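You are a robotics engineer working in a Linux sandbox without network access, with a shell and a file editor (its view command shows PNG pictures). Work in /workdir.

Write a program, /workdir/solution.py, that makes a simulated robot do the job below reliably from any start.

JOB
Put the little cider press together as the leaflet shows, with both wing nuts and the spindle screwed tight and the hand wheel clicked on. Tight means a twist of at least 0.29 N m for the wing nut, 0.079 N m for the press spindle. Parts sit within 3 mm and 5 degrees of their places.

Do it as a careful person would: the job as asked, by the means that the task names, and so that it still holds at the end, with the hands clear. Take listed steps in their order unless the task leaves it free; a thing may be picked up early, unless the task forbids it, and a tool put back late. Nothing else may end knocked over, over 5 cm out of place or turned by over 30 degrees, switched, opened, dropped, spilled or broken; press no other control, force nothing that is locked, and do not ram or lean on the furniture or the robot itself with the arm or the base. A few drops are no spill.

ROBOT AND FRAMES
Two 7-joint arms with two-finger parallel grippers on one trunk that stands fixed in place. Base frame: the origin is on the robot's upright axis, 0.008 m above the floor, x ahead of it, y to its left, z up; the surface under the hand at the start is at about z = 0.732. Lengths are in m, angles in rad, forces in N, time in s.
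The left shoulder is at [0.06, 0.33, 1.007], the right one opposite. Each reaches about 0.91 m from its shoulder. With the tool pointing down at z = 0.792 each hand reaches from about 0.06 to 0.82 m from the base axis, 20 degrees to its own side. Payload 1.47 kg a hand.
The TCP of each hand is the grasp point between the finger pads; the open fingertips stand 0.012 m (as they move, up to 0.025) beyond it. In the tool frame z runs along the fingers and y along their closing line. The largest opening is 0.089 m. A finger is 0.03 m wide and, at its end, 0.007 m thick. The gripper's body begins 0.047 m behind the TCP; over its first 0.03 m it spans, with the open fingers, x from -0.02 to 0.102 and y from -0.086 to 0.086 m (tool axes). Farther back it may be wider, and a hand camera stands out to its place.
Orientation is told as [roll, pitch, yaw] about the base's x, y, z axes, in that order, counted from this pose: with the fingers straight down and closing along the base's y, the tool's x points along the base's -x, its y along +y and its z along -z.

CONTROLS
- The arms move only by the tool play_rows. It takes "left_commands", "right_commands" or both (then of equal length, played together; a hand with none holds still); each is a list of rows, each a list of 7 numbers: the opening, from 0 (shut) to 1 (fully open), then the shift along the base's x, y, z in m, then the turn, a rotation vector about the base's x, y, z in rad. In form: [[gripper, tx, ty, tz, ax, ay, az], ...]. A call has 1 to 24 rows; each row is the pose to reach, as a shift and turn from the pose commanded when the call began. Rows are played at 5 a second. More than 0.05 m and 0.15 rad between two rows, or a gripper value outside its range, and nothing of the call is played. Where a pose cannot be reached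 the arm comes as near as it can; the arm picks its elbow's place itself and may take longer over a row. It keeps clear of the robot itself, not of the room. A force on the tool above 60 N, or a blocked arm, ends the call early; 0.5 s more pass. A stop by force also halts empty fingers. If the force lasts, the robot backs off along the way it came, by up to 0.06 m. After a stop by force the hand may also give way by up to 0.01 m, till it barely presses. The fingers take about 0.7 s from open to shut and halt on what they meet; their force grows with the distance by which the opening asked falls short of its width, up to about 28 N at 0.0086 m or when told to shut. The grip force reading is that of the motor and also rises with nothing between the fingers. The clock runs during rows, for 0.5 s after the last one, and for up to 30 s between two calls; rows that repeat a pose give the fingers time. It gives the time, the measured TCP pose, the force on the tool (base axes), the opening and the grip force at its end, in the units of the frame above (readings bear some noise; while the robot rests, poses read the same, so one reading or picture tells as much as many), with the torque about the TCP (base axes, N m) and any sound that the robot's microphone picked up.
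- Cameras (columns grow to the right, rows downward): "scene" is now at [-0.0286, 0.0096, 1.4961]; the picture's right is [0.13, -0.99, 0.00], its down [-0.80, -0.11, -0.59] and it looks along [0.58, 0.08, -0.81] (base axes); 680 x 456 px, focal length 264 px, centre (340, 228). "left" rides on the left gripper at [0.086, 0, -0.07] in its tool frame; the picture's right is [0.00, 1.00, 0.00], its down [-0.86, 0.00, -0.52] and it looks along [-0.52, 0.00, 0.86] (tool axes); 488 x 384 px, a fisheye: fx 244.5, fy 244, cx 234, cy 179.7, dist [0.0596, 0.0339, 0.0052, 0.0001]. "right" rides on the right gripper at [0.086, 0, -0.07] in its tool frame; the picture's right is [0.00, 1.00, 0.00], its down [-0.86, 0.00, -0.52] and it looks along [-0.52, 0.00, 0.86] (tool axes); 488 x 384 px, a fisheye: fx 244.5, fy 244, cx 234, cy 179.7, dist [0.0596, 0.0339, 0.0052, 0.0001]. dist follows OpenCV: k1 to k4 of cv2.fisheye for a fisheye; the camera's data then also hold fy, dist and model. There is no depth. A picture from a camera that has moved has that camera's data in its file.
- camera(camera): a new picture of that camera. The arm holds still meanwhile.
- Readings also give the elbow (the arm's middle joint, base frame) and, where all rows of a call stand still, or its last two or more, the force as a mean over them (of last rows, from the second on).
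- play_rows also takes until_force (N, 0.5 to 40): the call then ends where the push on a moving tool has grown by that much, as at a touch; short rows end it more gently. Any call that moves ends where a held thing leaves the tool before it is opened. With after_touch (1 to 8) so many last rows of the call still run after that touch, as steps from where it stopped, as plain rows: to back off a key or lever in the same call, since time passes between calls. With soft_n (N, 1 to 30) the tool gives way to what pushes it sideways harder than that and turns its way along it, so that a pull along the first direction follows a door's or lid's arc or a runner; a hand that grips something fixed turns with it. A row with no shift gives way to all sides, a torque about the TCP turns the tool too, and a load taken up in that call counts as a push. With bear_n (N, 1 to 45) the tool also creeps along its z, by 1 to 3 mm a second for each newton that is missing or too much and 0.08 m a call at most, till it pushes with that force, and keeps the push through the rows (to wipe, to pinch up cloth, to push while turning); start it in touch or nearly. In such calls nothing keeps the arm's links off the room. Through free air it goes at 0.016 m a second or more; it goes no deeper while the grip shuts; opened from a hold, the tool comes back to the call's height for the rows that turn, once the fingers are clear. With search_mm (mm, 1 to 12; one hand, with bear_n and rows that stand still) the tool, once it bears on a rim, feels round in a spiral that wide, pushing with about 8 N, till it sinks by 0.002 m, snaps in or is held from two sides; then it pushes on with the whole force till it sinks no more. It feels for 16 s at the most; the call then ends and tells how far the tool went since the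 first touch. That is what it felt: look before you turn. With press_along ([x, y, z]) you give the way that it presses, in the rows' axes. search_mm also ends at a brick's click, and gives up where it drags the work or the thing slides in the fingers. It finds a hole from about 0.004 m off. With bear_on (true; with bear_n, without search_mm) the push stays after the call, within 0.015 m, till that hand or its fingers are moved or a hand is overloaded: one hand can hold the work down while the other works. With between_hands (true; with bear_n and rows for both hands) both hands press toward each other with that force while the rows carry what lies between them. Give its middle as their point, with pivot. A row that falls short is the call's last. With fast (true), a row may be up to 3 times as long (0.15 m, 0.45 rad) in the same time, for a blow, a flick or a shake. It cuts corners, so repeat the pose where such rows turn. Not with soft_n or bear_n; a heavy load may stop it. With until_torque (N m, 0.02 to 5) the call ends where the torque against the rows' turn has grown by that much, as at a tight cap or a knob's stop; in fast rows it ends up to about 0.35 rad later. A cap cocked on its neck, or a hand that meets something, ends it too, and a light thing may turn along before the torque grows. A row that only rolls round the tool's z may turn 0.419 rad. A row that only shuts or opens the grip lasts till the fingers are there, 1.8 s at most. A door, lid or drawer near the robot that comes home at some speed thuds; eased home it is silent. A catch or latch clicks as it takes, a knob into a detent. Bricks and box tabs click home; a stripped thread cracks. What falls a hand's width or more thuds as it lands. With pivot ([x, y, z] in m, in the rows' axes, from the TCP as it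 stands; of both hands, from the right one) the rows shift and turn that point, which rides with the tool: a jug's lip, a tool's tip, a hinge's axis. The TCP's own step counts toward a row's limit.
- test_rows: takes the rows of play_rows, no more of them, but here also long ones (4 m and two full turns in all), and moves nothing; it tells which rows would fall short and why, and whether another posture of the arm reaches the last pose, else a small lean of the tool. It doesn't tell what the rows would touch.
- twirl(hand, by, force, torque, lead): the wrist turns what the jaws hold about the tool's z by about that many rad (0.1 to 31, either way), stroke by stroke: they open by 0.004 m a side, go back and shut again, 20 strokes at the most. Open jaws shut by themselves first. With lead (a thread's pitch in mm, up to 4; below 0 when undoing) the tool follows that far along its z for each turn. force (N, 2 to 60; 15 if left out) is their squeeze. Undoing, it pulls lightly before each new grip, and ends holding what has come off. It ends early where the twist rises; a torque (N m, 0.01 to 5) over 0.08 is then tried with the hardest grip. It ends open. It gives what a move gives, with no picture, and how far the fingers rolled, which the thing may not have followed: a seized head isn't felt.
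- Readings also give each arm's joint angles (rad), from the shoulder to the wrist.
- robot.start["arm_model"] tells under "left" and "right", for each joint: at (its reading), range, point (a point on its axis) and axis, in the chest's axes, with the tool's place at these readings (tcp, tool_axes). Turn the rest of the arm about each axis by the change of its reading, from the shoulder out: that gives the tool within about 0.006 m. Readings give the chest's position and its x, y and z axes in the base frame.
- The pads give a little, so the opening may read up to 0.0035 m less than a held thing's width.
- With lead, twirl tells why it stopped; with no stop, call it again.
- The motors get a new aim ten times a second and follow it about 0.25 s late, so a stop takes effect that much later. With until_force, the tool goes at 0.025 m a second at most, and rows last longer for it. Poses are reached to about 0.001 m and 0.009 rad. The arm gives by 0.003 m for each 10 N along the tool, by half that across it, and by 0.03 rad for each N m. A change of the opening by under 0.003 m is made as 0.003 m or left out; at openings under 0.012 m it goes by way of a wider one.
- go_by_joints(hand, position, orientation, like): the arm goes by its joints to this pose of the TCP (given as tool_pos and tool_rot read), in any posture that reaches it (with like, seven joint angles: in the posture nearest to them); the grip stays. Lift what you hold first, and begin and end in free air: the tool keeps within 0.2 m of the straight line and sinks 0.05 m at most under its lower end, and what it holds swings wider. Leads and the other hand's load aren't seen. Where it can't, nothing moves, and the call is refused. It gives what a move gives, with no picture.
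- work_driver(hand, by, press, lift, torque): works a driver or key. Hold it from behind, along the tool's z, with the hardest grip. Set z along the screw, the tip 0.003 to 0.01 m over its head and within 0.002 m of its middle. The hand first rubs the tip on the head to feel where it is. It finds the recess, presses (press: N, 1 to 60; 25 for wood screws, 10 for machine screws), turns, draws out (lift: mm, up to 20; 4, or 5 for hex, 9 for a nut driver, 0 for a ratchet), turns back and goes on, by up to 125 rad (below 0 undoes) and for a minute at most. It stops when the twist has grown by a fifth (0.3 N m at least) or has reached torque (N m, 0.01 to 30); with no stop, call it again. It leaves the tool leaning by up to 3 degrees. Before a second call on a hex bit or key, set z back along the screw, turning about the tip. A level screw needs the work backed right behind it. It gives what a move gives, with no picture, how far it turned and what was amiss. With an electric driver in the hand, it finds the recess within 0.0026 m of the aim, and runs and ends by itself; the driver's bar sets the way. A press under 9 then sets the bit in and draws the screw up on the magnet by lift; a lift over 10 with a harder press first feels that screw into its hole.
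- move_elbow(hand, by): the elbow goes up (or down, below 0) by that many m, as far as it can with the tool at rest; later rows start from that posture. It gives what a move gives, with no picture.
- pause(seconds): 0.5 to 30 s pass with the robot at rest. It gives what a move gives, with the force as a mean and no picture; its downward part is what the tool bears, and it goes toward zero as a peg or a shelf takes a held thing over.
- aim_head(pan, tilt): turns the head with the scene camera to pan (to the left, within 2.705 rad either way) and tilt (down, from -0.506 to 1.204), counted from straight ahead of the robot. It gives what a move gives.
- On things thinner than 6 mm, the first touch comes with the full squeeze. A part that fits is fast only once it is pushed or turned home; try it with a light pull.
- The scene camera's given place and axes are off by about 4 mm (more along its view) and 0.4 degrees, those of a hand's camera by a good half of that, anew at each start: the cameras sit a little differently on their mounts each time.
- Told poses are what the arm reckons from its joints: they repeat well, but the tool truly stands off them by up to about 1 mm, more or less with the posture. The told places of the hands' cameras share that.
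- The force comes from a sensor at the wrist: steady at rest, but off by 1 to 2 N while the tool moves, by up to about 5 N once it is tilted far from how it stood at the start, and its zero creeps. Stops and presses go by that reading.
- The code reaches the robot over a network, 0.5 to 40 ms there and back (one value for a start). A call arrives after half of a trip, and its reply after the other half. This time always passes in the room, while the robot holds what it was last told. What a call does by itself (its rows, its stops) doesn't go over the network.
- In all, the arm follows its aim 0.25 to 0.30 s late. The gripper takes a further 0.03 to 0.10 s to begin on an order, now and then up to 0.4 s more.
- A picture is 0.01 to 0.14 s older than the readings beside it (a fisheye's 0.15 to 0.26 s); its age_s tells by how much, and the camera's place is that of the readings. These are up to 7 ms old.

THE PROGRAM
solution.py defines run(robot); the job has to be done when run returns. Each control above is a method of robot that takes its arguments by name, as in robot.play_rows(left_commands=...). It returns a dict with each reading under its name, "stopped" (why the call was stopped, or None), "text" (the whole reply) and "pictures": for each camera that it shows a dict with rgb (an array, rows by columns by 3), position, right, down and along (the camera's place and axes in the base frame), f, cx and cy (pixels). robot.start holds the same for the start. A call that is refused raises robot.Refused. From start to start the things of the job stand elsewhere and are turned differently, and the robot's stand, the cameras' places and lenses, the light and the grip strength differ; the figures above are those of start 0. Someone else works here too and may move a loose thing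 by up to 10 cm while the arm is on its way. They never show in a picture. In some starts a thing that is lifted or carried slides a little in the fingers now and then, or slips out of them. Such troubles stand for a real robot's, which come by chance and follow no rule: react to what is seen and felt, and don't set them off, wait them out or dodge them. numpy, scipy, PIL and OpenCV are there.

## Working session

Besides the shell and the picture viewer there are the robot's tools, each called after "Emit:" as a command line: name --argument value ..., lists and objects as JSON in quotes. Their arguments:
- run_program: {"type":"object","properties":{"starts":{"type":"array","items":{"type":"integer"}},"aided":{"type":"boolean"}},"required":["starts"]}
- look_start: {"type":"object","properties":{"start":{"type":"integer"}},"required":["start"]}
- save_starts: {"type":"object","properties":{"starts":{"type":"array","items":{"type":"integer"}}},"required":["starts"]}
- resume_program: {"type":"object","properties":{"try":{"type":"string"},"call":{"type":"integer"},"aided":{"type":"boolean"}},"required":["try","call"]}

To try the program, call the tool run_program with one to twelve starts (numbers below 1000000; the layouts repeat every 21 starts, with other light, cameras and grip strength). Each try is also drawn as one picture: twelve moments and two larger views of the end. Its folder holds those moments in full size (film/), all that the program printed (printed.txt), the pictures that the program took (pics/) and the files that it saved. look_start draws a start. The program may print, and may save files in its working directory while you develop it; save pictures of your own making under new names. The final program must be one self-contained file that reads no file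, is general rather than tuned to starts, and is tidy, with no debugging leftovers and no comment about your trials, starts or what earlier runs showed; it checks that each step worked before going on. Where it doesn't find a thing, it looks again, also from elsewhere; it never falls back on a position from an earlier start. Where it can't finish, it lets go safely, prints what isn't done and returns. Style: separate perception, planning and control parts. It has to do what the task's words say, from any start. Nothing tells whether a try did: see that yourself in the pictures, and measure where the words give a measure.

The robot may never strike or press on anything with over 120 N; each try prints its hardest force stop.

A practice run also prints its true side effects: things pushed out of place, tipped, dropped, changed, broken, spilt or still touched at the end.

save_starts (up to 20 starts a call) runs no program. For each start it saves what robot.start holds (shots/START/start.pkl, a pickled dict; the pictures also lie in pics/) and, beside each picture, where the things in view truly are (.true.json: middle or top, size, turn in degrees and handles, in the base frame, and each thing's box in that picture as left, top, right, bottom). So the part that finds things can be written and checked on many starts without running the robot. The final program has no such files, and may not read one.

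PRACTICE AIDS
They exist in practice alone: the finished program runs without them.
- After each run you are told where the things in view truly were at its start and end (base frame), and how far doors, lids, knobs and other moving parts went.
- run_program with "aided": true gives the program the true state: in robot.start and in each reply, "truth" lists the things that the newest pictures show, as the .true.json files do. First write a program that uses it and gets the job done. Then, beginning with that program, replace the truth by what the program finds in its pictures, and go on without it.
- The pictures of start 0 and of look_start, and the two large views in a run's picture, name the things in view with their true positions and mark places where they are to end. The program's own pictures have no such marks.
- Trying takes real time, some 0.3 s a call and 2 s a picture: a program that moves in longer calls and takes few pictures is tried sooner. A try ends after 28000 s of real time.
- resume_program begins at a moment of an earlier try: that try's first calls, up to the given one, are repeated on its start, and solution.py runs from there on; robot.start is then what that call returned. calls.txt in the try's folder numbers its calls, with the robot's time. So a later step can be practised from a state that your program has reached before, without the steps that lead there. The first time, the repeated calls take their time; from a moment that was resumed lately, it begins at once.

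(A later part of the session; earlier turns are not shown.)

```bash
cd /workdir && cat src/0*.py src/10_*.py src/20_*.py src/30_*.py src/35_*.py
```

```text
"""Puts the little cider press together.

Sections: geometry, models of the parts, perception, planning, control, and the job itself.
Lengths are in m and angles in rad; a pose is a 4 x 4 matrix in the robot's base frame.
"""
import copy
import functools
import itertools
import math

import cv2
import numpy as np
from scipy import ndimage
from scipy.spatial.transform import Rotation

MM = 0.001
PI = math.pi
X, Y, Z = np.eye(3)


class Trouble(Exception):
    """A step did not work out; whoever catches it may try again."""


class Surprise(Trouble):
    """A trouble which suggests that things no longer stand as they were seen."""


# ======================================================================================
# Geometry
# ======================================================================================

def norm(v):
    return float(np.linalg.norm(v))


def unit(v):
    v = np.asarray(v, float)
    return v / np.maximum(np.linalg.norm(v, axis=-1, keepdims=True), 1e-12)


def wrap(angle, period=2 * PI):
    return (angle + period / 2) % period - period / 2


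def rotation(vector):
    """Matrix of a rotation vector."""
    angle = math.sqrt(vector[0] ** 2 + vector[1] ** 2 + vector[2] ** 2)
    if angle < 1e-12:
        return np.eye(3)
    x, y, z = vector[0] / angle, vector[1] / angle, vector[2] / angle
    cross = np.array([[0, -z, y], [z, 0, -x], [-y, x, 0]])
    return np.eye(3) + math.sin(angle) * cross + (1 - math.cos(angle)) * cross @ cross


def rotation_vector(matrix):
    return Rotation.from_matrix(matrix[:3, :3]).as_rotvec()


def pose(position=(0, 0, 0), axes=None):
    result = np.eye(4)
    result[:3, 3] = position
    if axes is not None:
        result[:3, :3] = axes
    return result


def shift(x=0.0, y=0.0, z=0.0):
    return pose((x, y, z))


def turn(axis, angle):
    return pose(axes=rotation(np.asarray(axis) * angle))


def flat(position, yaw=0.0):
    """Level pose with the given heading."""
    return pose(position, rotation(Z * yaw))


def inverse(frame):
    return pose(-frame[:3, :3].T @ frame[:3, 3], frame[:3, :3].T)


def carry(frame, points):
    return np.asarray(points) @ frame[:3, :3].T + frame[:3, 3]


def moved(frame, offset):
    return pose(frame[:3, 3] + offset, frame[:3, :3])


def raised(frame, height):
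    return moved(frame, Z * height)


def nudged(frame, twist):
    """The pose shifted by twist[:3] and turned about its origin by twist[3:], in the outer axes."""
    return pose(frame[:3, 3] + twist[:3], rotation(twist[3:]) @ frame[:3, :3])


def difference(start, end):
    """The twist that nudges start onto end."""
    return np.concatenate([end[:3, 3] - start[:3, 3], rotation_vector(end[:3, :3] @ start[:3, :3].T)])


def level_change(start, end):
    """The level part of the motion from start to end, to be applied to what goes with it."""
    twist = difference(start, end) * (1, 1, 0, 0, 0, 1)
    return nudged(start, twist) @ inverse(start)


def heading(vector):
    return math.atan2(vector[1], vector[0])


def bearing(angle):
    return np.array([math.cos(angle), math.sin(angle), 0.0])


def angle_between(a, b):
    return math.acos(float(np.clip(unit(a) @ unit(b), -1, 1)))


def aligned(frame, direction):
    """The pose turned about its origin the shortest way that lays its z along the direction."""
    axis = np.cross(frame[:3, 2], direction)
    axis = unit(axis) if norm(axis) > 1e-9 else frame[:3, 0]
    return nudged(frame, np.concatenate([np.zeros(3), axis * angle_between(frame[:3, 2], direction)]))


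def tool_pose(position, yaw=0.0, lean=0.0):
    """Tool pointing down; a positive lean tips its body away from the side that bears the camera."""
    return pose(position, rotation(Z * yaw) @ rotation(Y * lean) @ np.diag([-1.0, 1.0, -1.0]))


class Shape:
    """A rigid thing: sample points on its edges and the convex solids that can hide them.

    A sample with a radius lies on the axis of a cylinder and stands for a point of its outline.
    """

    def __init__(self, spacing=2 * MM):
        self.spacing = spacing
        self.points = np.zeros((0, 3))
        self.tangents = np.zeros((0, 3))
        self.radii = np.zeros(0)
        self.solids = []
        self.hulls = []

    def _add(self, points, tangents, radius=0.0):
        self.points = np.vstack([self.points, points])
        self.tangents = np.vstack([self.tangents, np.broadcast_to(tangents, points.shape)])
        self.radii = np.concatenate([self.radii, np.full(len(points), radius)])
        return self

    def line(self, start, end, radius=0.0, trim=0.8 * MM, count=None):
        start, end = np.asarray(start, float), np.asarray(end, float)
        along, length = unit(end - start), norm(end - start) - 2 * trim
        count = count or max(1, round(length / self.spacing))
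        steps = trim + (np.arange(count) + 0.5) / count * length
        return self._add(start + steps[:, None] * along, along, radius)

    def loop(self, corners, z):
        corners = [(*corner, z) for corner in corners]
        for start, end in zip(corners, corners[1:] + corners[:1]):
            self.line(start, end)
        return self

    def circle(self, radius, z, x=0.0, y=0.0):
        count = max(10, round(2 * PI * radius / self.spacing))
        angles = (np.arange(count) + 0.5) * 2 * PI / count
        cos, sin, zero = np.cos(angles), np.sin(angles), np.zeros(count)
        return self._add(np.stack([x + radius * cos, y + radius * sin, zero + z], 1), np.stack([-sin, cos, zero], 1))

    def solid(self, corners, low, high):
        """An upright prism over a convex, anticlockwise polygon; it hides but shows no edges."""
        corners = np.asarray(corners, float)
        sides = np.roll(corners, -1, 0) - corners
        normals = unit(np.stack([sides[:, 1], -sides[:, 0], 0 * sides[:, 0]], 1))
        offsets = np.sum(normals[:, :2] * corners, 1)
        self.solids.append((np.vstack([normals, Z, -Z]), np.concatenate([offsets, [high, -low]])))
        return self.bulk(corners, low, high)

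    def bulk(self, corners, low, high):
        """An upright prism that only counts as an obstacle."""
        self.hulls.append(np.array([(x, y, z) for z in (low, high) for x, y in corners]))
        return self

    def prism(self, corners, low, high, foot=True):
        self.loop(corners, high)
        if foot:
            self.loop(corners, low)
        if high - low > 6 * MM:
            for corner in corners:
                self.line((*corner, low), (*corner, high))
        return self.solid(corners, low, high)

    def cylinder(self, radius, low, high, x=0.0, y=0.0, foot=True, top=True):
        for z in [low] * foot + [high] * top:
            self.circle(radius, z, x, y)
        for side in (-1, 1):
            self.line((x, y, low), (x, y, high), side * radius)
        return self.solid(polygon(radius, 12 if radius < 0.02 else 20) + (x, y), low, high)

    def ring(self, inner, outer, low, high, hiding=False):
        """The wall of a tube, without edges."""
        inside, outside = polygon(inner, 24), polygon(outer, 24)
        for i in range(24):
            (self.solid if hiding else self.bulk)([inside[i - 1], outside[i - 1], outside[i], inside[i]], low, high)
        return self

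    def tube(self, inner, outer, low, high):
        for side in (-1, 1):
            self.line((0, 0, low), (0, 0, high), side * outer)
        return self.circle(outer, low).circle(outer, high).circle(inner, high).ring(inner, outer, low, high, True)

    def join(self, other, frame=np.eye(4), edges=True):
        """Adds another shape at the given pose, with its edges or only as something that hides."""
        if edges:
            self.points = np.vstack([self.points, carry(frame, other.points)])
            self.tangents = np.vstack([self.tangents, other.tangents @ frame[:3, :3].T])
            self.radii = np.concatenate([self.radii, other.radii])
        for normals, offsets in other.solids:
            normals = normals @ frame[:3, :3].T
            self.solids.append((normals, offsets + normals @ frame[:3, 3]))
        self.hulls += [carry(frame, hull) for hull in other.hulls]
        return self

    def amid(self, frame, surroundings):
        """This shape, standing at the given pose, with the surroundings as something that hides."""
        return Shape().join(self).join(surroundings, inverse(frame), edges=False)

    def seen_from(self, eye):
        """The sample points, those of the cylinders moved to where the eye sees their outline."""
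        sight = eye - self.points
        sight -= self.tangents * np.sum(sight * self.tangents, 1, keepdims=True)
        ratio = np.abs(self.radii) / np.maximum(np.linalg.norm(sight, axis=1), np.abs(self.radii) + 1e-9)
        sight = unit(sight)
        sideways = np.cross(self.tangents, sight) * (self.radii * np.sqrt(1 - ratio ** 2))[:, None]
        return self.points + sideways + sight * (np.abs(self.radii) * ratio)[:, None]

    def hides(self, points, eye, margin=-0.2 * MM):
        """Tells for each point whether a solid, grown by the margin, stands between it and the eye."""
        hidden = np.zeros(len(points), bool)
        for normals, offsets in self.solids:
            room = offsets + margin - points @ normals.T
            rate = (eye - points) @ normals.T
            rate = np.where(np.abs(rate) < 1e-12, 1e-12, rate)
            crossing = room / rate
            enters = np.where(rate < 0, crossing, 0).max(1)
            leaves = np.where(rate > 0, crossing, 1).min(1)
            hidden |= np.maximum(enters, 0) < np.minimum(leaves, 1)
        return hidden


def polygon(radius, corners, phase=0.0):
    angles = phase + np.arange(corners) * 2 * PI / corners
    return radius * np.stack([np.cos(angles), np.sin(angles)], 1)


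def rectangle(length, width, x=0.0, y=0.0):
    return np.array([(-1, -1), (1, -1), (1, 1), (-1, 1)]) * (length / 2, width / 2) + (x, y)


# ======================================================================================
# Models of the hand and of the parts
# ======================================================================================

FULL_OPENING = 0.089


def fingertip(opening):
    """How far the fingertips stand beyond the TCP; they swing out on an arc as the hand shuts."""
    return -0.0303 + math.sqrt(0.055 ** 2 - (opening / 2 - 0.009) ** 2)


def hand_boxes(opening):
    """Boxes (low corner, high corner) in the tool frame that cover the hand; the pads come first."""
    half, tip = opening / 2, fingertip(opening)
    knuckle = 0.056 + 0.72 * half
    finger = [((-0.015, half, tip - 0.044), (0.015, half + 0.007, tip)),
              ((-0.009, half + 0.007, tip - 0.044), (0.009, half + 0.014, tip - 0.009)),
              ((-0.014, half + 0.002, tip - 0.06), (0.014, half + 0.02, tip - 0.038)),
              ((-0.013, half + 0.006, tip - 0.08), (0.013, knuckle, tip - 0.052))]
    boxes = []
    for (x0, y0, z0), (x1, y1, z1) in finger:
        boxes += [((x0, y0, z0), (x1, y1, z1)), ((x0, -y1, z0), (x1, -y0, z1))]
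    boxes += [((-0.022, -0.05, -0.062), (0.022, 0.05, -0.046)),
              ((-0.029, -0.053, -0.1), (0.029, 0.053, -0.062)),
              ((-0.04, -0.053, -0.18), (0.04, 0.053, -0.1)),
              ((-0.059, -0.018, -0.152), (-0.03, 0.018, -0.098)),
              ((-0.05, -0.05, -0.29), (0.05, 0.05, -0.18)),
              ((0.03, -0.008, -0.13), (0.085, 0.008, -0.085)),
              ((0.072, -0.014, -0.102), (0.111, 0.014, -0.062))]
    return np.array(boxes)


@functools.lru_cache(maxsize=64)
def hand_shape(opening):
    """The hand as something that hides a part of its own camera's picture."""
    shape = Shape()
    for low, high in hand_boxes(opening)[:10]:
        shape.solid(rectangle(*(high - low)[:2], *(high + low)[:2] / 2), low[2], high[2])
    return shape


def finger_outline(opening):
    """The edges of the open fingers that their own camera sees against the table."""
    half, tip, shape = opening / 2, fingertip(opening), Shape(1.5 * MM)
    for side in (-1, 1):
        shape.line((0.015, side * (half + 0.0073), tip - 0.014), (0.015, side * (half + 0.0073), tip - 0.003))
        shape.line((0.015, side * (half + 0.002), tip - 0.0015), (0.015, side * (half + 0.0065), tip - 0.0015), count=4)
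        shape.line((-0.011, side * (half + 0.00085), tip), (0.011, side * (half + 0.00085), tip))
        shape.line((-0.015, side * (half + 0.00036), tip - 0.032), (-0.015, side * (half + 0.00036), tip - 0.005))
    return shape


# The pan's origin is on the table under its middle, and its x runs through both posts.
PAN_RADIUS, SPOUT_REACH, PAN_FLOOR, RING_TOP = 0.125, 0.149, 0.030, 0.046
SLOT_RADIUS, POST_OFFSET, SHOULDER, POST_TOP = 0.066, 0.104, 0.182, 0.212
SLOTS = [turn(Z, PI / 12 + k * PI / 6) @ shift(SLOT_RADIUS, 0, PAN_FLOOR) for k in range(12)]


def pan_shape():
    shape, segment = Shape(7 * MM), Shape(4 * MM)
    segment.loop(rectangle(0.0099, 0.0261), 0.0154)
    for x in (-0.01, 0.01):
        segment.line((x, -0.013, 0.0154), (x, 0.013, 0.0154))
    for slot in SLOTS:
        shape.join(segment, slot)
    shape.circle(PAN_RADIUS, 0.0447).circle(0.1203, 0.0447)
    shape.spacing = 4 * MM
    for x in (-POST_OFFSET, POST_OFFSET):
        shape.cylinder(0.0079, 0.06, SHOULDER, x, foot=False).solid(polygon(0.012, 8) + (x, 0), PAN_FLOOR, 0.06)
        shape.cylinder(0.004, SHOULDER + 0.002, POST_TOP - 0.004, x, foot=False, top=False)
        shape.bulk(polygon(0.004, 8) + (x, 0), SHOULDER, POST_TOP)
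    shape.bulk(polygon(PAN_RADIUS, 24), 0, PAN_FLOOR).bulk(rectangle(0.012, 2 * SPOUT_REACH), 0, PAN_FLOOR)
    return shape.ring(0.056, 0.076, 0, RING_TOP).ring(0.12, PAN_RADIUS, 0, RING_TOP)


def nut_shape():
    """Origin in the middle of the underside, z along the thread, x through both wings."""
    wing = np.array([(8.7, 2.4), (17.0, 3.7), (23.2, 14.3), (22.2, 23.1), (13.8, 23.2), (8.3, 13.9)]) * MM
    shape = Shape(1.6 * MM).cylinder(0.009, 0, NUT_HUB)
    for angle in (0, PI):
        shape.join(Shape(1.6 * MM).prism(wing, -0.002, 0.002), turn(Z, angle) @ turn(X, PI / 2))
    return shape


def spindle_shape():
    """Origin under the collar, z toward the peg that takes the wheel."""
    shape = Shape(1.6 * MM).cylinder(COLLAR_RADIUS, 0, COLLAR_HEIGHT)
    shape.cylinder(0.0044, COLLAR_HEIGHT, PEG_TOP, foot=False)
    return shape.cylinder(0.0047, -THREAD_LENGTH, 0, top=False)


def beam_shape():
    shape = Shape(4 * MM).prism(rectangle(0.24, BEAM_WIDTH), 0, BEAM_HEIGHT)
    shape.spacing = 2 * MM
    shape.circle(0.0063, BEAM_HEIGHT)
    return shape.circle(0.0048, BEAM_HEIGHT, -POST_OFFSET).circle(0.0048, BEAM_HEIGHT, POST_OFFSET)


def board_shape():
    """The wooden board with the block in which the spindle can stand; origin under the block's hole."""
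    shape = Shape(5 * MM).prism(rectangle(0.15, 0.12, -0.045, -0.030), 0, BOARD_HEIGHT, foot=False)
    shape.spacing = 3 * MM
    return shape.prism(rectangle(0.05, 0.05), BOARD_HEIGHT, BLOCK_TOP).circle(0.0063, BLOCK_TOP)


def leaflet_shape():
    """The leaflet on its stand; origin under the middle of its lower edge, x toward its back."""
    half, depth, low, high = 0.2105, 0.151, 0.004, 0.266
    corners = [(0, -half, low), (0, half, low), (depth, half, high), (depth, -half, high)]
    shape = Shape(8 * MM)
    for start, end in zip(corners, corners[1:] + corners[:1]):
        shape.line(start, end)
    for share in np.arange(30) / 30:
        shape.bulk(rectangle(0.3, 2 * half, 0.15 + share * depth), 0, low + (share + 1 / 30) * (high - low))
    return shape


STAVE_THICKNESS, STAVE_WIDTH, STAVE_LENGTH = 0.010, 0.026, 0.100
HOOP_RADIUS, HOOP_INSIDE, HOOP_HEIGHT = 0.0765, 0.062, 0.020
DISC_RADIUS, PLATE_HEIGHT, RAM_HEIGHT = 0.0536, 0.020, 0.118
BEAM_WIDTH, BEAM_HEIGHT = 0.030, 0.017
NUT_HUB, NUT_SPAN = 0.0124, 0.0464
COLLAR_RADIUS, COLLAR_HEIGHT, PEG_TOP, THREAD_LENGTH = 0.0143, 0.016, 0.030, 0.031
WHEEL_RADIUS, WHEEL_HEIGHT, WHEEL_HUB = 0.0275, 0.016, 0.0198
BOARD_HEIGHT, BLOCK_TOP = 0.0085, 0.046

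PAN, NUT, SPINDLE, BEAM, BOARD = pan_shape(), nut_shape(), spindle_shape(), beam_shape(), board_shape()
LEAFLET = leaflet_shape()
RACK = Shape(5 * MM).prism(rectangle(0.252, 0.1), 0, 0.03)
POCKETS = [shift(0.042 * (column - 2.5), 0.028 * row, 0.01) for column in range(6) for row in (-1, 1)]
STAVE = Shape(3 * MM).prism(rectangle(STAVE_THICKNESS, STAVE_WIDTH), 0, STAVE_LENGTH)
FULL_RACK = functools.reduce(lambda shape, pocket: shape.join(STAVE, pocket), POCKETS, Shape().join(RACK))
HOOP = Shape(4 * MM).tube(HOOP_INSIDE, HOOP_RADIUS, 0, HOOP_HEIGHT)
PLATE = (Shape(4 * MM).circle(DISC_RADIUS, 0.005).solid(polygon(DISC_RADIUS, 16), 0, 0.005)
         .join(Shape().cylinder(0.008, 0.005, PLATE_HEIGHT)))
RAM = (Shape(3.5 * MM).cylinder(DISC_RADIUS, 0, 0.0184).cylinder(0.0194, 0.0184, 0.0237)
       .cylinder(0.0125, 0.0237, RAM_HEIGHT, foot=False))
WHEEL = Shape().cylinder(WHEEL_RADIUS, 0, WHEEL_HEIGHT).circle(0.0215, WHEEL_HEIGHT).circle(0.012, WHEEL_HUB)


class Kind:
    """One sort of thing as it rests on a level surface.

    rest is its pose over that surface, and levels are the heights of the edges that mark it from
    above. These look the same after a turn by period (0 if it is round), and twins are the changes
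    of pose that they hardly tell apart. A small part may also lie on the board or, with one of its
    slants, against it; its tint weighs red, green and blue so that it stands out against wood.
    """

    def __init__(self, name, shape, levels, period, rest=np.eye(4), tint=None, twins=(np.eye(4),), slants=(np.eye(4),)):
        self.name, self.shape, self.levels, self.period = name, shape, levels, period
        self.rest, self.tint, self.twins, self.slants = rest, tint, twins, slants


def turns(count, period=2 * PI):
    return [turn(Z, period * i / count) for i in range(count)]


LYING = turn(Y, PI / 2) @ turn(Z, PI / 2)
STEEL, BRASS = (-1.0, 0.0, 1.0), (-0.4, 1.4, -1.0)
KINDS = {kind.name: kind for kind in [
    Kind("pan", PAN, [RING_TOP], PI / 6, twins=turns(6, PI)),
    Kind("leaflet", LEAFLET, [0.004], 2 * PI),
    Kind("rack", FULL_RACK, [0.03, 0.11], PI),
    Kind("board", BOARD, [BOARD_HEIGHT, BLOCK_TOP], 2 * PI),
    Kind("stave", STAVE, [0.11], PI, shift(z=0.01)),
    Kind("hoop", HOOP, [HOOP_HEIGHT], 0),
    Kind("ram", RAM, [0.02, RAM_HEIGHT], 0),
    Kind("plate", PLATE, [0.005, PLATE_HEIGHT], 0),
    Kind("beam", BEAM, [BEAM_HEIGHT], PI),
    Kind("wheel", WHEEL, [WHEEL_HEIGHT], 0, tint=STEEL),
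    Kind("spindle", SPINDLE, [0.016], 2 * PI, shift(z=COLLAR_RADIUS) @ LYING, STEEL,
         [np.eye(4), shift(z=COLLAR_HEIGHT) @ turn(Y, PI)], [turn(X, pitch) for pitch in (-0.5, -0.25, 0, 0.25, 0.5)]),
    Kind("nut", NUT, [0.011], 2 * PI, shift(z=0.009) @ LYING, BRASS,
         slants=[turn(X, pitch) @ turn(Z, roll) for pitch in (-0.3, 0, 0.3, 0.55) for roll in (-0.3, 0, 0.3)])]}


PARTS = ("plate", "hoop", "ram", "beam", "nut", "spindle", "wheel")


class Thing:
    """A thing at a pose. It is doubtful until it has been seen from close by, and lost if it is not there."""

    def __init__(self, kind, frame, shape=None):
        self.kind, self.frame, self.shape = kind, frame, shape or kind.shape
        self.doubtful, self.lost = kind.name in PARTS, False

    @property
    def name(self):
        return self.kind.name

    @property
    def position(self):
        return self.frame[:3, 3]


class Seat:
    """Where a part comes to rest on the pan, and in how many turns about its axis it may.

    The hand guides it in by depth; it then lets go, and the part sinks the last bit, its fall, alone.
    Faults are the changes of pose by which the part is apt to miss its seat.
    """

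    def __init__(self, name, frame, count, depth, fall=0.0, faults=()):
        self.name, self.frame, self.depth, self.fall, self.faults = name, frame, depth, fall, faults
        self.places = [raised(frame, fall) @ around for around in turns(count)]


class Thread:
    """How a part is screwed home.

    It has count grips all round, for fingertips at the height above the beam. The fingers clear it at
    the opening and drive it at the gap. A twist over onset shows that it has run down; it is then
    turned on until it takes the full twist.
    """

    def __init__(self, count, height, opening, gap, onset, twist):
        self.count, self.height, self.opening, self.gap = count, height, opening, gap
        self.onset, self.twist = onset, twist


BEAM_TOP = SHOULDER + BEAM_HEIGHT
LEANING = [turn(Y, lean) for lean in (-0.08, -0.04, 0.04, 0.08)]
COCKED = [shift(z=0.008) @ turn(around[:3, 0], 0.1) for around in turns(6)]
PLATE_SEAT = Seat("plate", shift(z=PAN_FLOOR + MM), 8, 0.015, faults=COCKED)
STAVE_SEATS = [Seat("stave", SLOTS[k], 2, 0.016, faults=LEANING) for k in (0, 11, 5, 6, 1, 10, 4, 7, 2, 9, 3, 8)]
HOOP_SEAT = Seat("hoop", shift(z=0.112), 12, 0.008, fall=0.01, faults=COCKED)
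RAM_SEAT = Seat("ram", shift(z=0.036), 12, 0.098)
BEAM_SEAT = Seat("beam", shift(z=SHOULDER), 2, POST_TOP - SHOULDER)
NUT_SEATS = [Seat("nut", shift(x, 0, POST_TOP - 0.006), 24, 0.006) for x in (-POST_OFFSET, POST_OFFSET)]
SPINDLE_SEAT = Seat("spindle", shift(z=BEAM_TOP + 0.009), 24, 0.022)
WHEEL_SEAT = Seat("wheel", shift(z=BEAM_TOP + COLLAR_HEIGHT), 12, 0.014)
SEATS = [PLATE_SEAT, *STAVE_SEATS, HOOP_SEAT, RAM_SEAT, BEAM_SEAT, *NUT_SEATS, SPINDLE_SEAT, WHEEL_SEAT]
THREADS = {"nut": Thread(2, 0.0155, 0.07, 0.024, 0.15, 0.38), "spindle": Thread(24, 0.004, 0.05, 0.0, 0.08, 0.16)}

cat: 'src/0*.py': No such file or directory
```

```bash
cd /workdir && cat src/40_*.py src/45_*.py src/50_*.py
```

```text
# ======================================================================================
# Perception
# ======================================================================================

class View:
    """A picture with the camera that took it; tool and opening tell where the fingers were."""

    def __init__(self, picture, correction=np.eye(4), tool=None, opening=None):
        axes = np.array([picture["right"], picture["down"], picture["along"]], float).T
        self.frame = pose(picture["position"], Rotation.from_matrix(axes).as_matrix()) @ correction
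        self.focal = np.array([picture["f"], picture.get("fy", picture["f"])])
        self.centre = np.array([picture["cx"], picture["cy"]])
        self.fisheye = np.array(picture["dist"]) if picture.get("model") == "fisheye" else None
        self.tool, self.opening = tool, opening
        self.rgb = cv2.GaussianBlur(picture["rgb"].astype(np.float32), (0, 0), 0.5)

    @property
    def eye(self):
        return self.frame[:3, 3]

    def project(self, points, frame=None):
        frame = self.frame if frame is None else frame
        local = (np.asarray(points) - frame[:3, 3]) @ frame[:3, :3]
        if self.fisheye is None:
            return local[..., :2] / np.maximum(local[..., 2:], 1e-3) * self.focal + self.centre
        radius = np.maximum(np.hypot(local[..., 0], local[..., 1]), 1e-12)
        scale = self._bend(np.arctan2(radius, local[..., 2])) / radius
        return local[..., :2] * scale[..., None] * self.focal + self.centre

    def _bend(self, angle):
        k, square = self.fisheye, angle * angle
        return angle * (1 + square * (k[0] + square * (k[1] + square * (k[2] + square * k[3]))))

    def with_camera(self, frame):
        other = copy.copy(self)
        other.frame = frame
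        return other

    def shows(self, points, behind_hand=False):
        """Tells which points lie in the picture and are not behind the hand that bears the camera."""
        pixels = self.project(points)
        height, width = self.rgb.shape[:2]
        shown = np.all((pixels > 4) & (pixels < (width - 5, height - 5)), axis=-1)
        if self.tool is not None and not behind_hand:
            to_tool = inverse(self.tool)
            shown &= ~hand_shape(self.opening).hides(carry(to_tool, points), carry(to_tool, self.eye), 1.2 * MM)
        return shown

    def merit(self, points):
        """From 0 to 1, how well the picture shows the points from above."""
        sight = self.eye - points
        steepness = np.clip(sight[..., 2] / np.linalg.norm(sight, axis=-1), 0, 1)
        return steepness ** 6 * self.shows(points.reshape(-1, 3)).reshape(steepness.shape)

    def sample(self, image, pixels):
        pixels = pixels.astype(np.float32)
        return cv2.remap(image, pixels[..., 0], pixels[..., 1], cv2.INTER_CUBIC, borderMode=cv2.BORDER_REPLICATE)

    def edges_near(self, points, tangents, reach):
        """Looks across each model edge, up to reach pixels far, for the likeliest edge in the picture.

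        Returns the pixels found, the directions in which it looked and a weight from 0 to 1 for each.
        """
        if not len(points):
            return np.zeros((0, 2)), np.zeros((0, 2)), np.zeros(0)
        pixels = self.project(points)
        along = unit(self.project(points + tangents * 0.2 * MM) - pixels)
        across = np.stack([-along[:, 1], along[:, 0]], 1)
        steps = np.arange(-reach - 1, reach + 1.01, 0.5)
        line = pixels[:, None] + steps[None, :, None] * across[:, None]
        rows = [self.sample(self.rgb, line + side * along[:, None]) for side in (-1.0, 0.0, 1.0)]
        profile = sum(rows) / 3
        light = np.sqrt(profile[:, 1:-1].mean(2) + 15) / 10
        slope = np.linalg.norm(profile[:, 2:] - profile[:, :-2], axis=2) / light
        drift = np.linalg.norm(rows[2] - rows[0], axis=2)[:, 1:-1] / 2 / light
        before, middle, after = slope[:, :-2], slope[:, 1:-1], slope[:, 2:]
        strength = np.maximum(middle - 1.2 * drift[:, 1:-1] - 1.0, 0) * (middle >= before) * (middle > after)
        merit = strength / (strength + 12) * np.exp(-(steps[2:-2] / reach) ** 2 * 1.5)
        index = np.arange(len(points)), merit.argmax(1)
        curve = np.minimum(before[index] - 2 * middle[index] + after[index], -1e-6)
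        offset = steps[2:-2][index[1]] + 0.25 * np.clip((before[index] - after[index]) / curve, -1, 1)
        return pixels + offset[:, None] * across, across, strength[index] ** 2 / (strength[index] ** 2 + 16)


class Sighting:
    """The edges of one shape as they were found in one picture."""

    def __init__(self, view, shape, frame, camera, reach, own_hand=False):
        eye = carry(inverse(frame), camera[:3, 3])
        points = shape.seen_from(eye)
        looking = view.with_camera(camera)
        shown = ~shape.hides(points, eye) & looking.shows(carry(frame, points), behind_hand=own_hand)
        self.view, self.points = view, points[shown]
        self.pixels, self.across, self.weights = looking.edges_near(
            carry(frame, self.points), shape.tangents[shown] @ frame[:3, :3].T, reach)

    def misses(self, frame, camera):
        return np.sum((self.pixels - self.view.project(carry(frame, self.points), camera)) * self.across, 1)


def adjust(views, shapes, arrange, spread, reaches, own_hand=()):
    """Finds the unknowns that lay the shapes' edges onto those in the pictures.

    arrange(unknowns) gives a (shape pose, camera pose) for each view. The unknowns start at zero and
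    are expected to stay within their spread. Returns them with the share of the edges that were
    confirmed and the number of edge points in sight.
    """
    spread = np.asarray(spread, float)
    free = np.nonzero(spread > 0)[0]
    unknowns = np.zeros(len(spread))
    support, count = 0.0, 0
    for reach in reaches:
        sightings = [Sighting(view, shape, *places, reach, i in own_hand)
                     for i, (view, shape, places) in enumerate(zip(views, shapes, arrange(unknowns)))]

        def misses(values):
            return np.concatenate([seen.misses(*places) for seen, places in zip(sightings, arrange(values))])

        errors, weights = misses(unknowns), np.concatenate([seen.weights for seen in sightings])
        count = len(errors)
        if count < 8:
            return unknowns, 0.0, count
        slopes = np.stack([(errors - misses(unknowns + 1e-5 * np.eye(len(spread))[i])) / 1e-5 for i in free], 1)
        step, stiffness = np.zeros(len(free)), 1 / spread[free] ** 2
        for tolerance in np.array([3, 2, 1.4, 1, 1]) * max(0.45, reach / 5):
            trust = 0.5 * weights / (1 + ((errors - slopes @ step) / tolerance) ** 2)
            step = np.linalg.solve(slopes.T @ (slopes * trust[:, None]) + np.diag(stiffness),
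                                   slopes.T @ (trust * errors) - stiffness * unknowns[free])
        unknowns[free] += step
        support = float(np.mean(weights * np.exp(-((errors - slopes @ step) / 0.9) ** 2)))
    return unknowns, support, count


class Fit:
    """A pose found in pictures, with the share of the model's edges that the pictures confirm."""

    def __init__(self, frame, support, count):
        self.frame, self.support, self.count = frame, support, count
        self.score = support


def fit_pose(views, shape, guess, spread, reaches=(6, 4, 3, 2, 1.5), about=None):
    """Refines a pose; spread says how far it may shift along and turn about a frame's axes, by default its own."""
    about = guess if about is None else about
    local = inverse(about) @ guess

    def arrange(twist):
        frame = about @ nudged(np.eye(4), twist) @ local
        return [(frame, view.frame) for view in views]

    if not views:
        return Fit(guess, 0.0, 0)
    twist, support, count = adjust(views, [shape] * len(views), arrange, spread, reaches)
    return Fit(arrange(twist)[0][0], support, count)


def calibrate(views, pan=None):
    """Finds how a hand camera really sits, from pictures of the open fingers and, if given, of the pan."""
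    def arrange(values):
        cameras = [view.frame @ nudged(np.eye(4), values[:6]) for view in views]
        places = [(view.tool, camera) for view, camera in zip(views, cameras)]
        if pan is not None:
            frame = nudged(pan, np.array([*values[6:9], 0, 0, values[9]]))
            places += [(moved(frame, slack), camera) for slack, camera in zip(values[10:].reshape(-1, 3), cameras)]
        return places

    spread, shapes = [3 * MM] * 3 + [0.004] * 3, [finger_outline(view.opening) for view in views]
    if pan is not None:
        spread += [6 * MM] * 3 + [0.03] + [0.35 * MM] * 3 * len(views)
        shapes += [PAN] * len(views)
    values, support, _ = adjust(views * 2, shapes, arrange, spread, (12, 9, 6, 4, 3, 2, 1.5), range(len(views)))
    return nudged(np.eye(4), values[:6]), support


class Overview:
    """Top-down maps of what several pictures show at a given height, to search them for a thing."""

    STRIDE = 8

    def __init__(self, views, low, high, cell):
        self.views, self.corner, self.cell = views, np.array(low), cell
        self.blocks = np.ceil((np.array(high) - low) / (cell * self.STRIDE)).astype(int)
        self.size = self.blocks * self.STRIDE
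        self.known = {}

    def _enlarged(self, coarse):
        return cv2.resize(coarse.astype(np.float32), tuple(self.size[::-1]), interpolation=cv2.INTER_LINEAR)

    def maps(self, height):
        """The edges (strength times cosine and sine of twice their normal's heading) and the colours."""
        if height not in self.known:
            cells = (np.indices(self.blocks).transpose(1, 2, 0) + 0.5) * self.STRIDE - 0.5
            points = np.dstack([self.corner + cells * self.cell, np.full(self.blocks, height)])
            edges, weights = np.zeros((*self.size, 2), np.float32), np.zeros((*self.size, 1), np.float32)
            colours = np.zeros((*self.size, 3), np.float32)
            for view in self.views:
                weight = view.merit(points)
                weight *= ndimage.binary_erosion(weight > 0, border_value=1)
                if weight.max() < 0.02:
                    continue
                image = view.sample(np.log(view.rgb + 10), self._enlarged(view.project(points)))
                image, weight = cv2.GaussianBlur(image, (0, 0), 0.7), self._enlarged(weight)[..., None]
                dx, dy = (cv2.Sobel(image, cv2.CV_32F, *order) for order in ((0, 1), (1, 0)))
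                slope = cv2.merge([cv2.transform(part, np.ones((1, 3))) for part in (dx * dx - dy * dy, 2 * dx * dy)])
                strength = cv2.magnitude(*cv2.split(slope))[..., None]
                grain = np.median(strength[weight > weight.max() / 4])
                edges += slope * weight / (strength + 12 * grain + 0.1)
                colours += image * weight
                weights += weight
            usual = colours.sum((0, 1)) / (weights.sum() + 1e-6)
            self.known[height] = edges / (weights + 0.02), (colours + 0.002 * usual) / (weights + 0.002)
        return self.known[height]

    def _edge_scores(self, kind, floor, yaw):
        points, normals, levels = outline_from_above(kind)
        cells = np.round(points @ rotation(Z * yaw)[:2, :2].T / self.cell).astype(int)
        half, scores = np.abs(cells).max(), 0
        for (index, level), (part, wave) in itertools.product(enumerate(kind.levels), enumerate((np.cos, np.sin))):
            kernel = np.zeros((2 * half + 1, 2 * half + 1), np.float32)
            np.add.at(kernel, tuple(cells[levels == index].T + half), wave(2 * (normals[levels == index] + yaw)))
            edges = self.maps(round(floor + level, 4))[0][..., part]
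            scores = scores + cv2.filter2D(edges, -1, kernel / len(points), borderType=cv2.BORDER_CONSTANT)
        return scores

    def _tint_scores(self, kind, floor, yaw):
        half, border = int(0.042 / self.cell), 2 * round(5 * MM / self.cell) + 1
        inside = np.zeros((2 * half + 1, 2 * half + 1), np.float32)
        for hull in kind.shape.hulls:
            cells = np.round((carry(turn(Z, yaw) @ kind.rest, hull)[:, 1::-1] / self.cell + half) * 16)
            cv2.fillConvexPoly(inside, cv2.convexHull(cells.astype(np.int32)), 1.0, shift=4)
        around = cv2.dilate(inside, cv2.getStructuringElement(cv2.MORPH_ELLIPSE, (border, border))) - inside
        tint = self.maps(round(floor + kind.levels[0], 4))[1] @ np.float32(kind.tint)
        within, without = (cv2.filter2D(tint, -1, mask / mask.sum()) for mask in (inside, around))
        scatter = sum(cv2.filter2D(tint * tint, -1, mask / mask.sum()) for mask in (inside, around))
        contrast = within - without
        return contrast / np.sqrt(contrast ** 2 + 2 * np.maximum(scatter - within ** 2 - without ** 2, 0) + 0.03)

    def spots(self, kind, floor):
        """The likeliest poses of a thing that rests at the given height, with scores up to 1, best first."""
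        radius = np.linalg.norm(outline_from_above(kind)[0], axis=1).max()
        best, yaws = np.full(self.size, -1.0, np.float32), np.zeros(self.size, np.float32)
        for yaw in np.linspace(0, kind.period, max(1, round(kind.period * radius / (4.5 * MM))), endpoint=False):
            scores = self._edge_scores(kind, floor, yaw)
            if kind.tint:
                scores = 0.4 * scores + 0.6 * self._tint_scores(kind, floor, yaw)
            yaws[scores > best] = yaw
            best = np.maximum(best, scores)
        peaks = np.argwhere(best == cv2.dilate(best, np.ones((2 * round(0.016 / self.cell) + 1,) * 2)))
        peaks = peaks[np.argsort(-best[tuple(peaks.T)])[:60]]
        return [(float(best[tuple(peak)]), flat((*(self.corner + peak * self.cell), floor), yaws[tuple(peak)]) @ kind.rest)
                for peak in peaks]


@functools.lru_cache(maxsize=None)
def outline_from_above(kind):
    """The level edges that show from above: their places, the headings of their normals, and their levels."""
    eye = carry(inverse(kind.rest), 3 * Z)
    points = kind.shape.seen_from(eye)
    shown = ~kind.shape.hides(points, eye, -0.05 * MM)
    points, tangents = carry(kind.rest, points), kind.shape.tangents @ kind.rest[:3, :3].T
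    gaps = np.abs(points[:, 2:] - np.array(kind.levels))
    shown &= (np.abs(tangents[:, 2]) < 0.75) & (gaps.min(1) < 12 * MM)
    return points[shown, :2], np.arctan2(tangents[shown, 0], -tangents[shown, 1]), gaps[shown].argmin(1)


def best_views(views, point, count=3):
    merits = [float(view.merit(point[None])[0]) for view in views]
    return [views[i] for i in np.argsort(merits)[::-1][:count] if merits[i] > max(merits) / 8]


def fit_resting(views, kind, guess, slack=5 * MM, reaches=(5, 4, 3, 2, 1.5), shape=None):
    """Refines the pose of a thing at rest; a small part may also be propped up."""
    radius = np.linalg.norm(outline_from_above(kind)[0], axis=1).max()
    lift, tilt = (0.7 * slack, 25 * slack) if kind.tint else (0.5 * MM, 0)
    spread = [slack, slack, lift, tilt, tilt, slack / radius if kind.period else 0]
    return fit_pose(views, shape or kind.shape, guess, spread, reaches, pose(guess[:3, 3]))


def fit_closely(views, kind, guess, floor, surroundings):
    """Fits a thing in close pictures, trying the ways in which a small part may be propped up."""
    guesses = [guess]
    if kind.tint:
        level = flat((*guess[:2, 3], floor), heading((guess @ inverse(kind.rest))[:3, 0])) @ kind.rest
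        guesses += [raised(level @ twin @ slant, lift)
                    for twin in kind.twins for slant in kind.slants for lift in (0, BOARD_HEIGHT)]
    rough = sorted((fit_resting(views, kind, frame, reaches=(9, 6, 4, 3)) for frame in guesses), key=lambda fit: -fit.support)
    fits = [fit_resting(views, kind, fit.frame, 3 * MM, (3, 2, 2, 1.5)) for fit in rough[:4]]
    best = max(fits, key=lambda fit: fit.support).frame
    return fit_resting(views, kind, best, 2 * MM, (2, 1.5), kind.shape.amid(best, surroundings))


def search(overview, kind, floor, vacant=lambda point: True, count=1):
    """Finds things of a kind at places that are vacant; returns their fits, the most convincing first."""
    found = []
    spots = (spot for spot in overview.spots(kind, floor) if vacant(spot[1][:3, 3]))
    for score, guess in itertools.islice(spots, 2 + count):
        views = best_views(overview.views, guess[:3, 3])
        fit = max((fit_resting(views, kind, guess @ twin) for twin in kind.twins), key=lambda fit: fit.support)
        fit.score = score + fit.support
        found.append(fit)
    return sorted(found, key=lambda fit: -fit.score)


def find_pan(overview):
    """Finds the bare pan, and with it the height of the table."""
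    kind = KINDS["pan"]
    floor = max((0.726, 0.734, 0.742, 0.75, 0.758), key=lambda height: overview.spots(kind, height)[0][0])
    guess = search(overview, kind, floor)[0].frame
    return fit_pose(best_views(overview.views, guess[:3, 3], 4), PAN, guess, [3 * MM, 3 * MM, 5 * MM, 0, 0, 0.02])


def find_leaflet(overview, pan):
    """Finds the leaflet behind the pan by its lower edge, where white paper rises from the darker table."""
    floor, near = pan[2, 3], round((pan[0, 3] - overview.corner[0]) / overview.cell)
    blue, half = overview.maps(round(floor + 0.004, 4))[1][..., 2], round(0.26 / overview.cell)
    cells = (np.indices((2 * half + 1, 2 * half + 1)).transpose(1, 2, 0) - half) * overview.cell
    spots = []
    for yaw in np.arange(-0.5, 0.51, 0.025):
        ahead, aside = np.moveaxis(cells @ rotation(Z * yaw)[:2, :2], 2, 0)
        paper = (ahead > 0) & (ahead < 0.012) & (np.abs(aside) < 0.21)
        table = (np.abs(ahead) < 0.012) & (np.abs(aside) < 0.25) & ~paper
        scores = cv2.filter2D(blue, -1, paper / paper.sum() - table / table.sum())
        scores[:near] = 0
        peak = np.array(np.unravel_index(scores.argmax(), scores.shape))
        spots.append((scores.max(), flat((*(overview.corner + peak * overview.cell), floor), yaw)))
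    return max(spots, key=lambda spot: spot[0])[1]


def fit_held(view, shape, hold, slack=2 * MM):
    """Finds how a part sits between the pads; the fit's frame is its pose in the tool's axes."""
    pads = view.tool @ shift(z=fingertip(view.opening) - 0.01)
    spread = [slack, 0.3 * MM, slack, 0.004, 20 * slack, 5 * slack]
    fit = fit_pose([view], shape, view.tool @ hold, spread, (8, 6, 4, 3, 2, 1.5), pads)
    fit.frame = inverse(view.tool) @ fit.frame
    return fit


def fit_press(views, shape, guess):
    return fit_pose(views, shape, guess, [2 * MM, 2 * MM, 0.7 * MM, 0, 0, 0.02])


def fit_seated(views, shape, guess, surroundings):
    """Finds how a part stands on the pan."""
    return fit_pose(views, shape.amid(guess, surroundings), guess, [MM, MM, 2 * MM, 0.015, 0.015, 0.03], (5, 4, 3, 2, 1.5))


def fit_screw(views, shape, guess):
    """Finds how a nut or the spindle stands, however it is turned."""
    return max((fit_seated(views, shape, guess @ around, Shape()) for around in turns(16 if shape is NUT else 1, PI)),
               key=lambda fit: fit.support)


def is_seated(fit, seat):
    miss = fit.frame[:3, 3] - seat[:3, 3]
    return (fit.support > 0.3 and norm(miss[:2]) < 4.5 * MM and abs(miss[2]) < 3.5 * MM
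            and angle_between(fit.frame[:3, 2], Z) < 0.09)


def find_press(overview, shape, last):
    """Finds the pan again with what is mounted on it, taking it to have turned by less than a right angle."""
    guesses = [last]
    for _, spot in overview.spots(KINDS["pan"], last[2, 3])[:2]:
        swing = [wrap(heading((spot @ twin)[:3, 0]) - heading(last[:3, 0]), PI) for twin in KINDS["pan"].twins]
        guesses += [pose(spot[:3, 3], (last @ turn(Z, angle))[:3, :3]) for angle in swing]
    spread = [5 * MM, 5 * MM, 0.5 * MM, 0, 0, 0.05]
    return max((fit_pose(best_views(overview.views, guess[:3, 3]), shape, guess, spread) for guess in guesses),
               key=lambda fit: fit.support)
```

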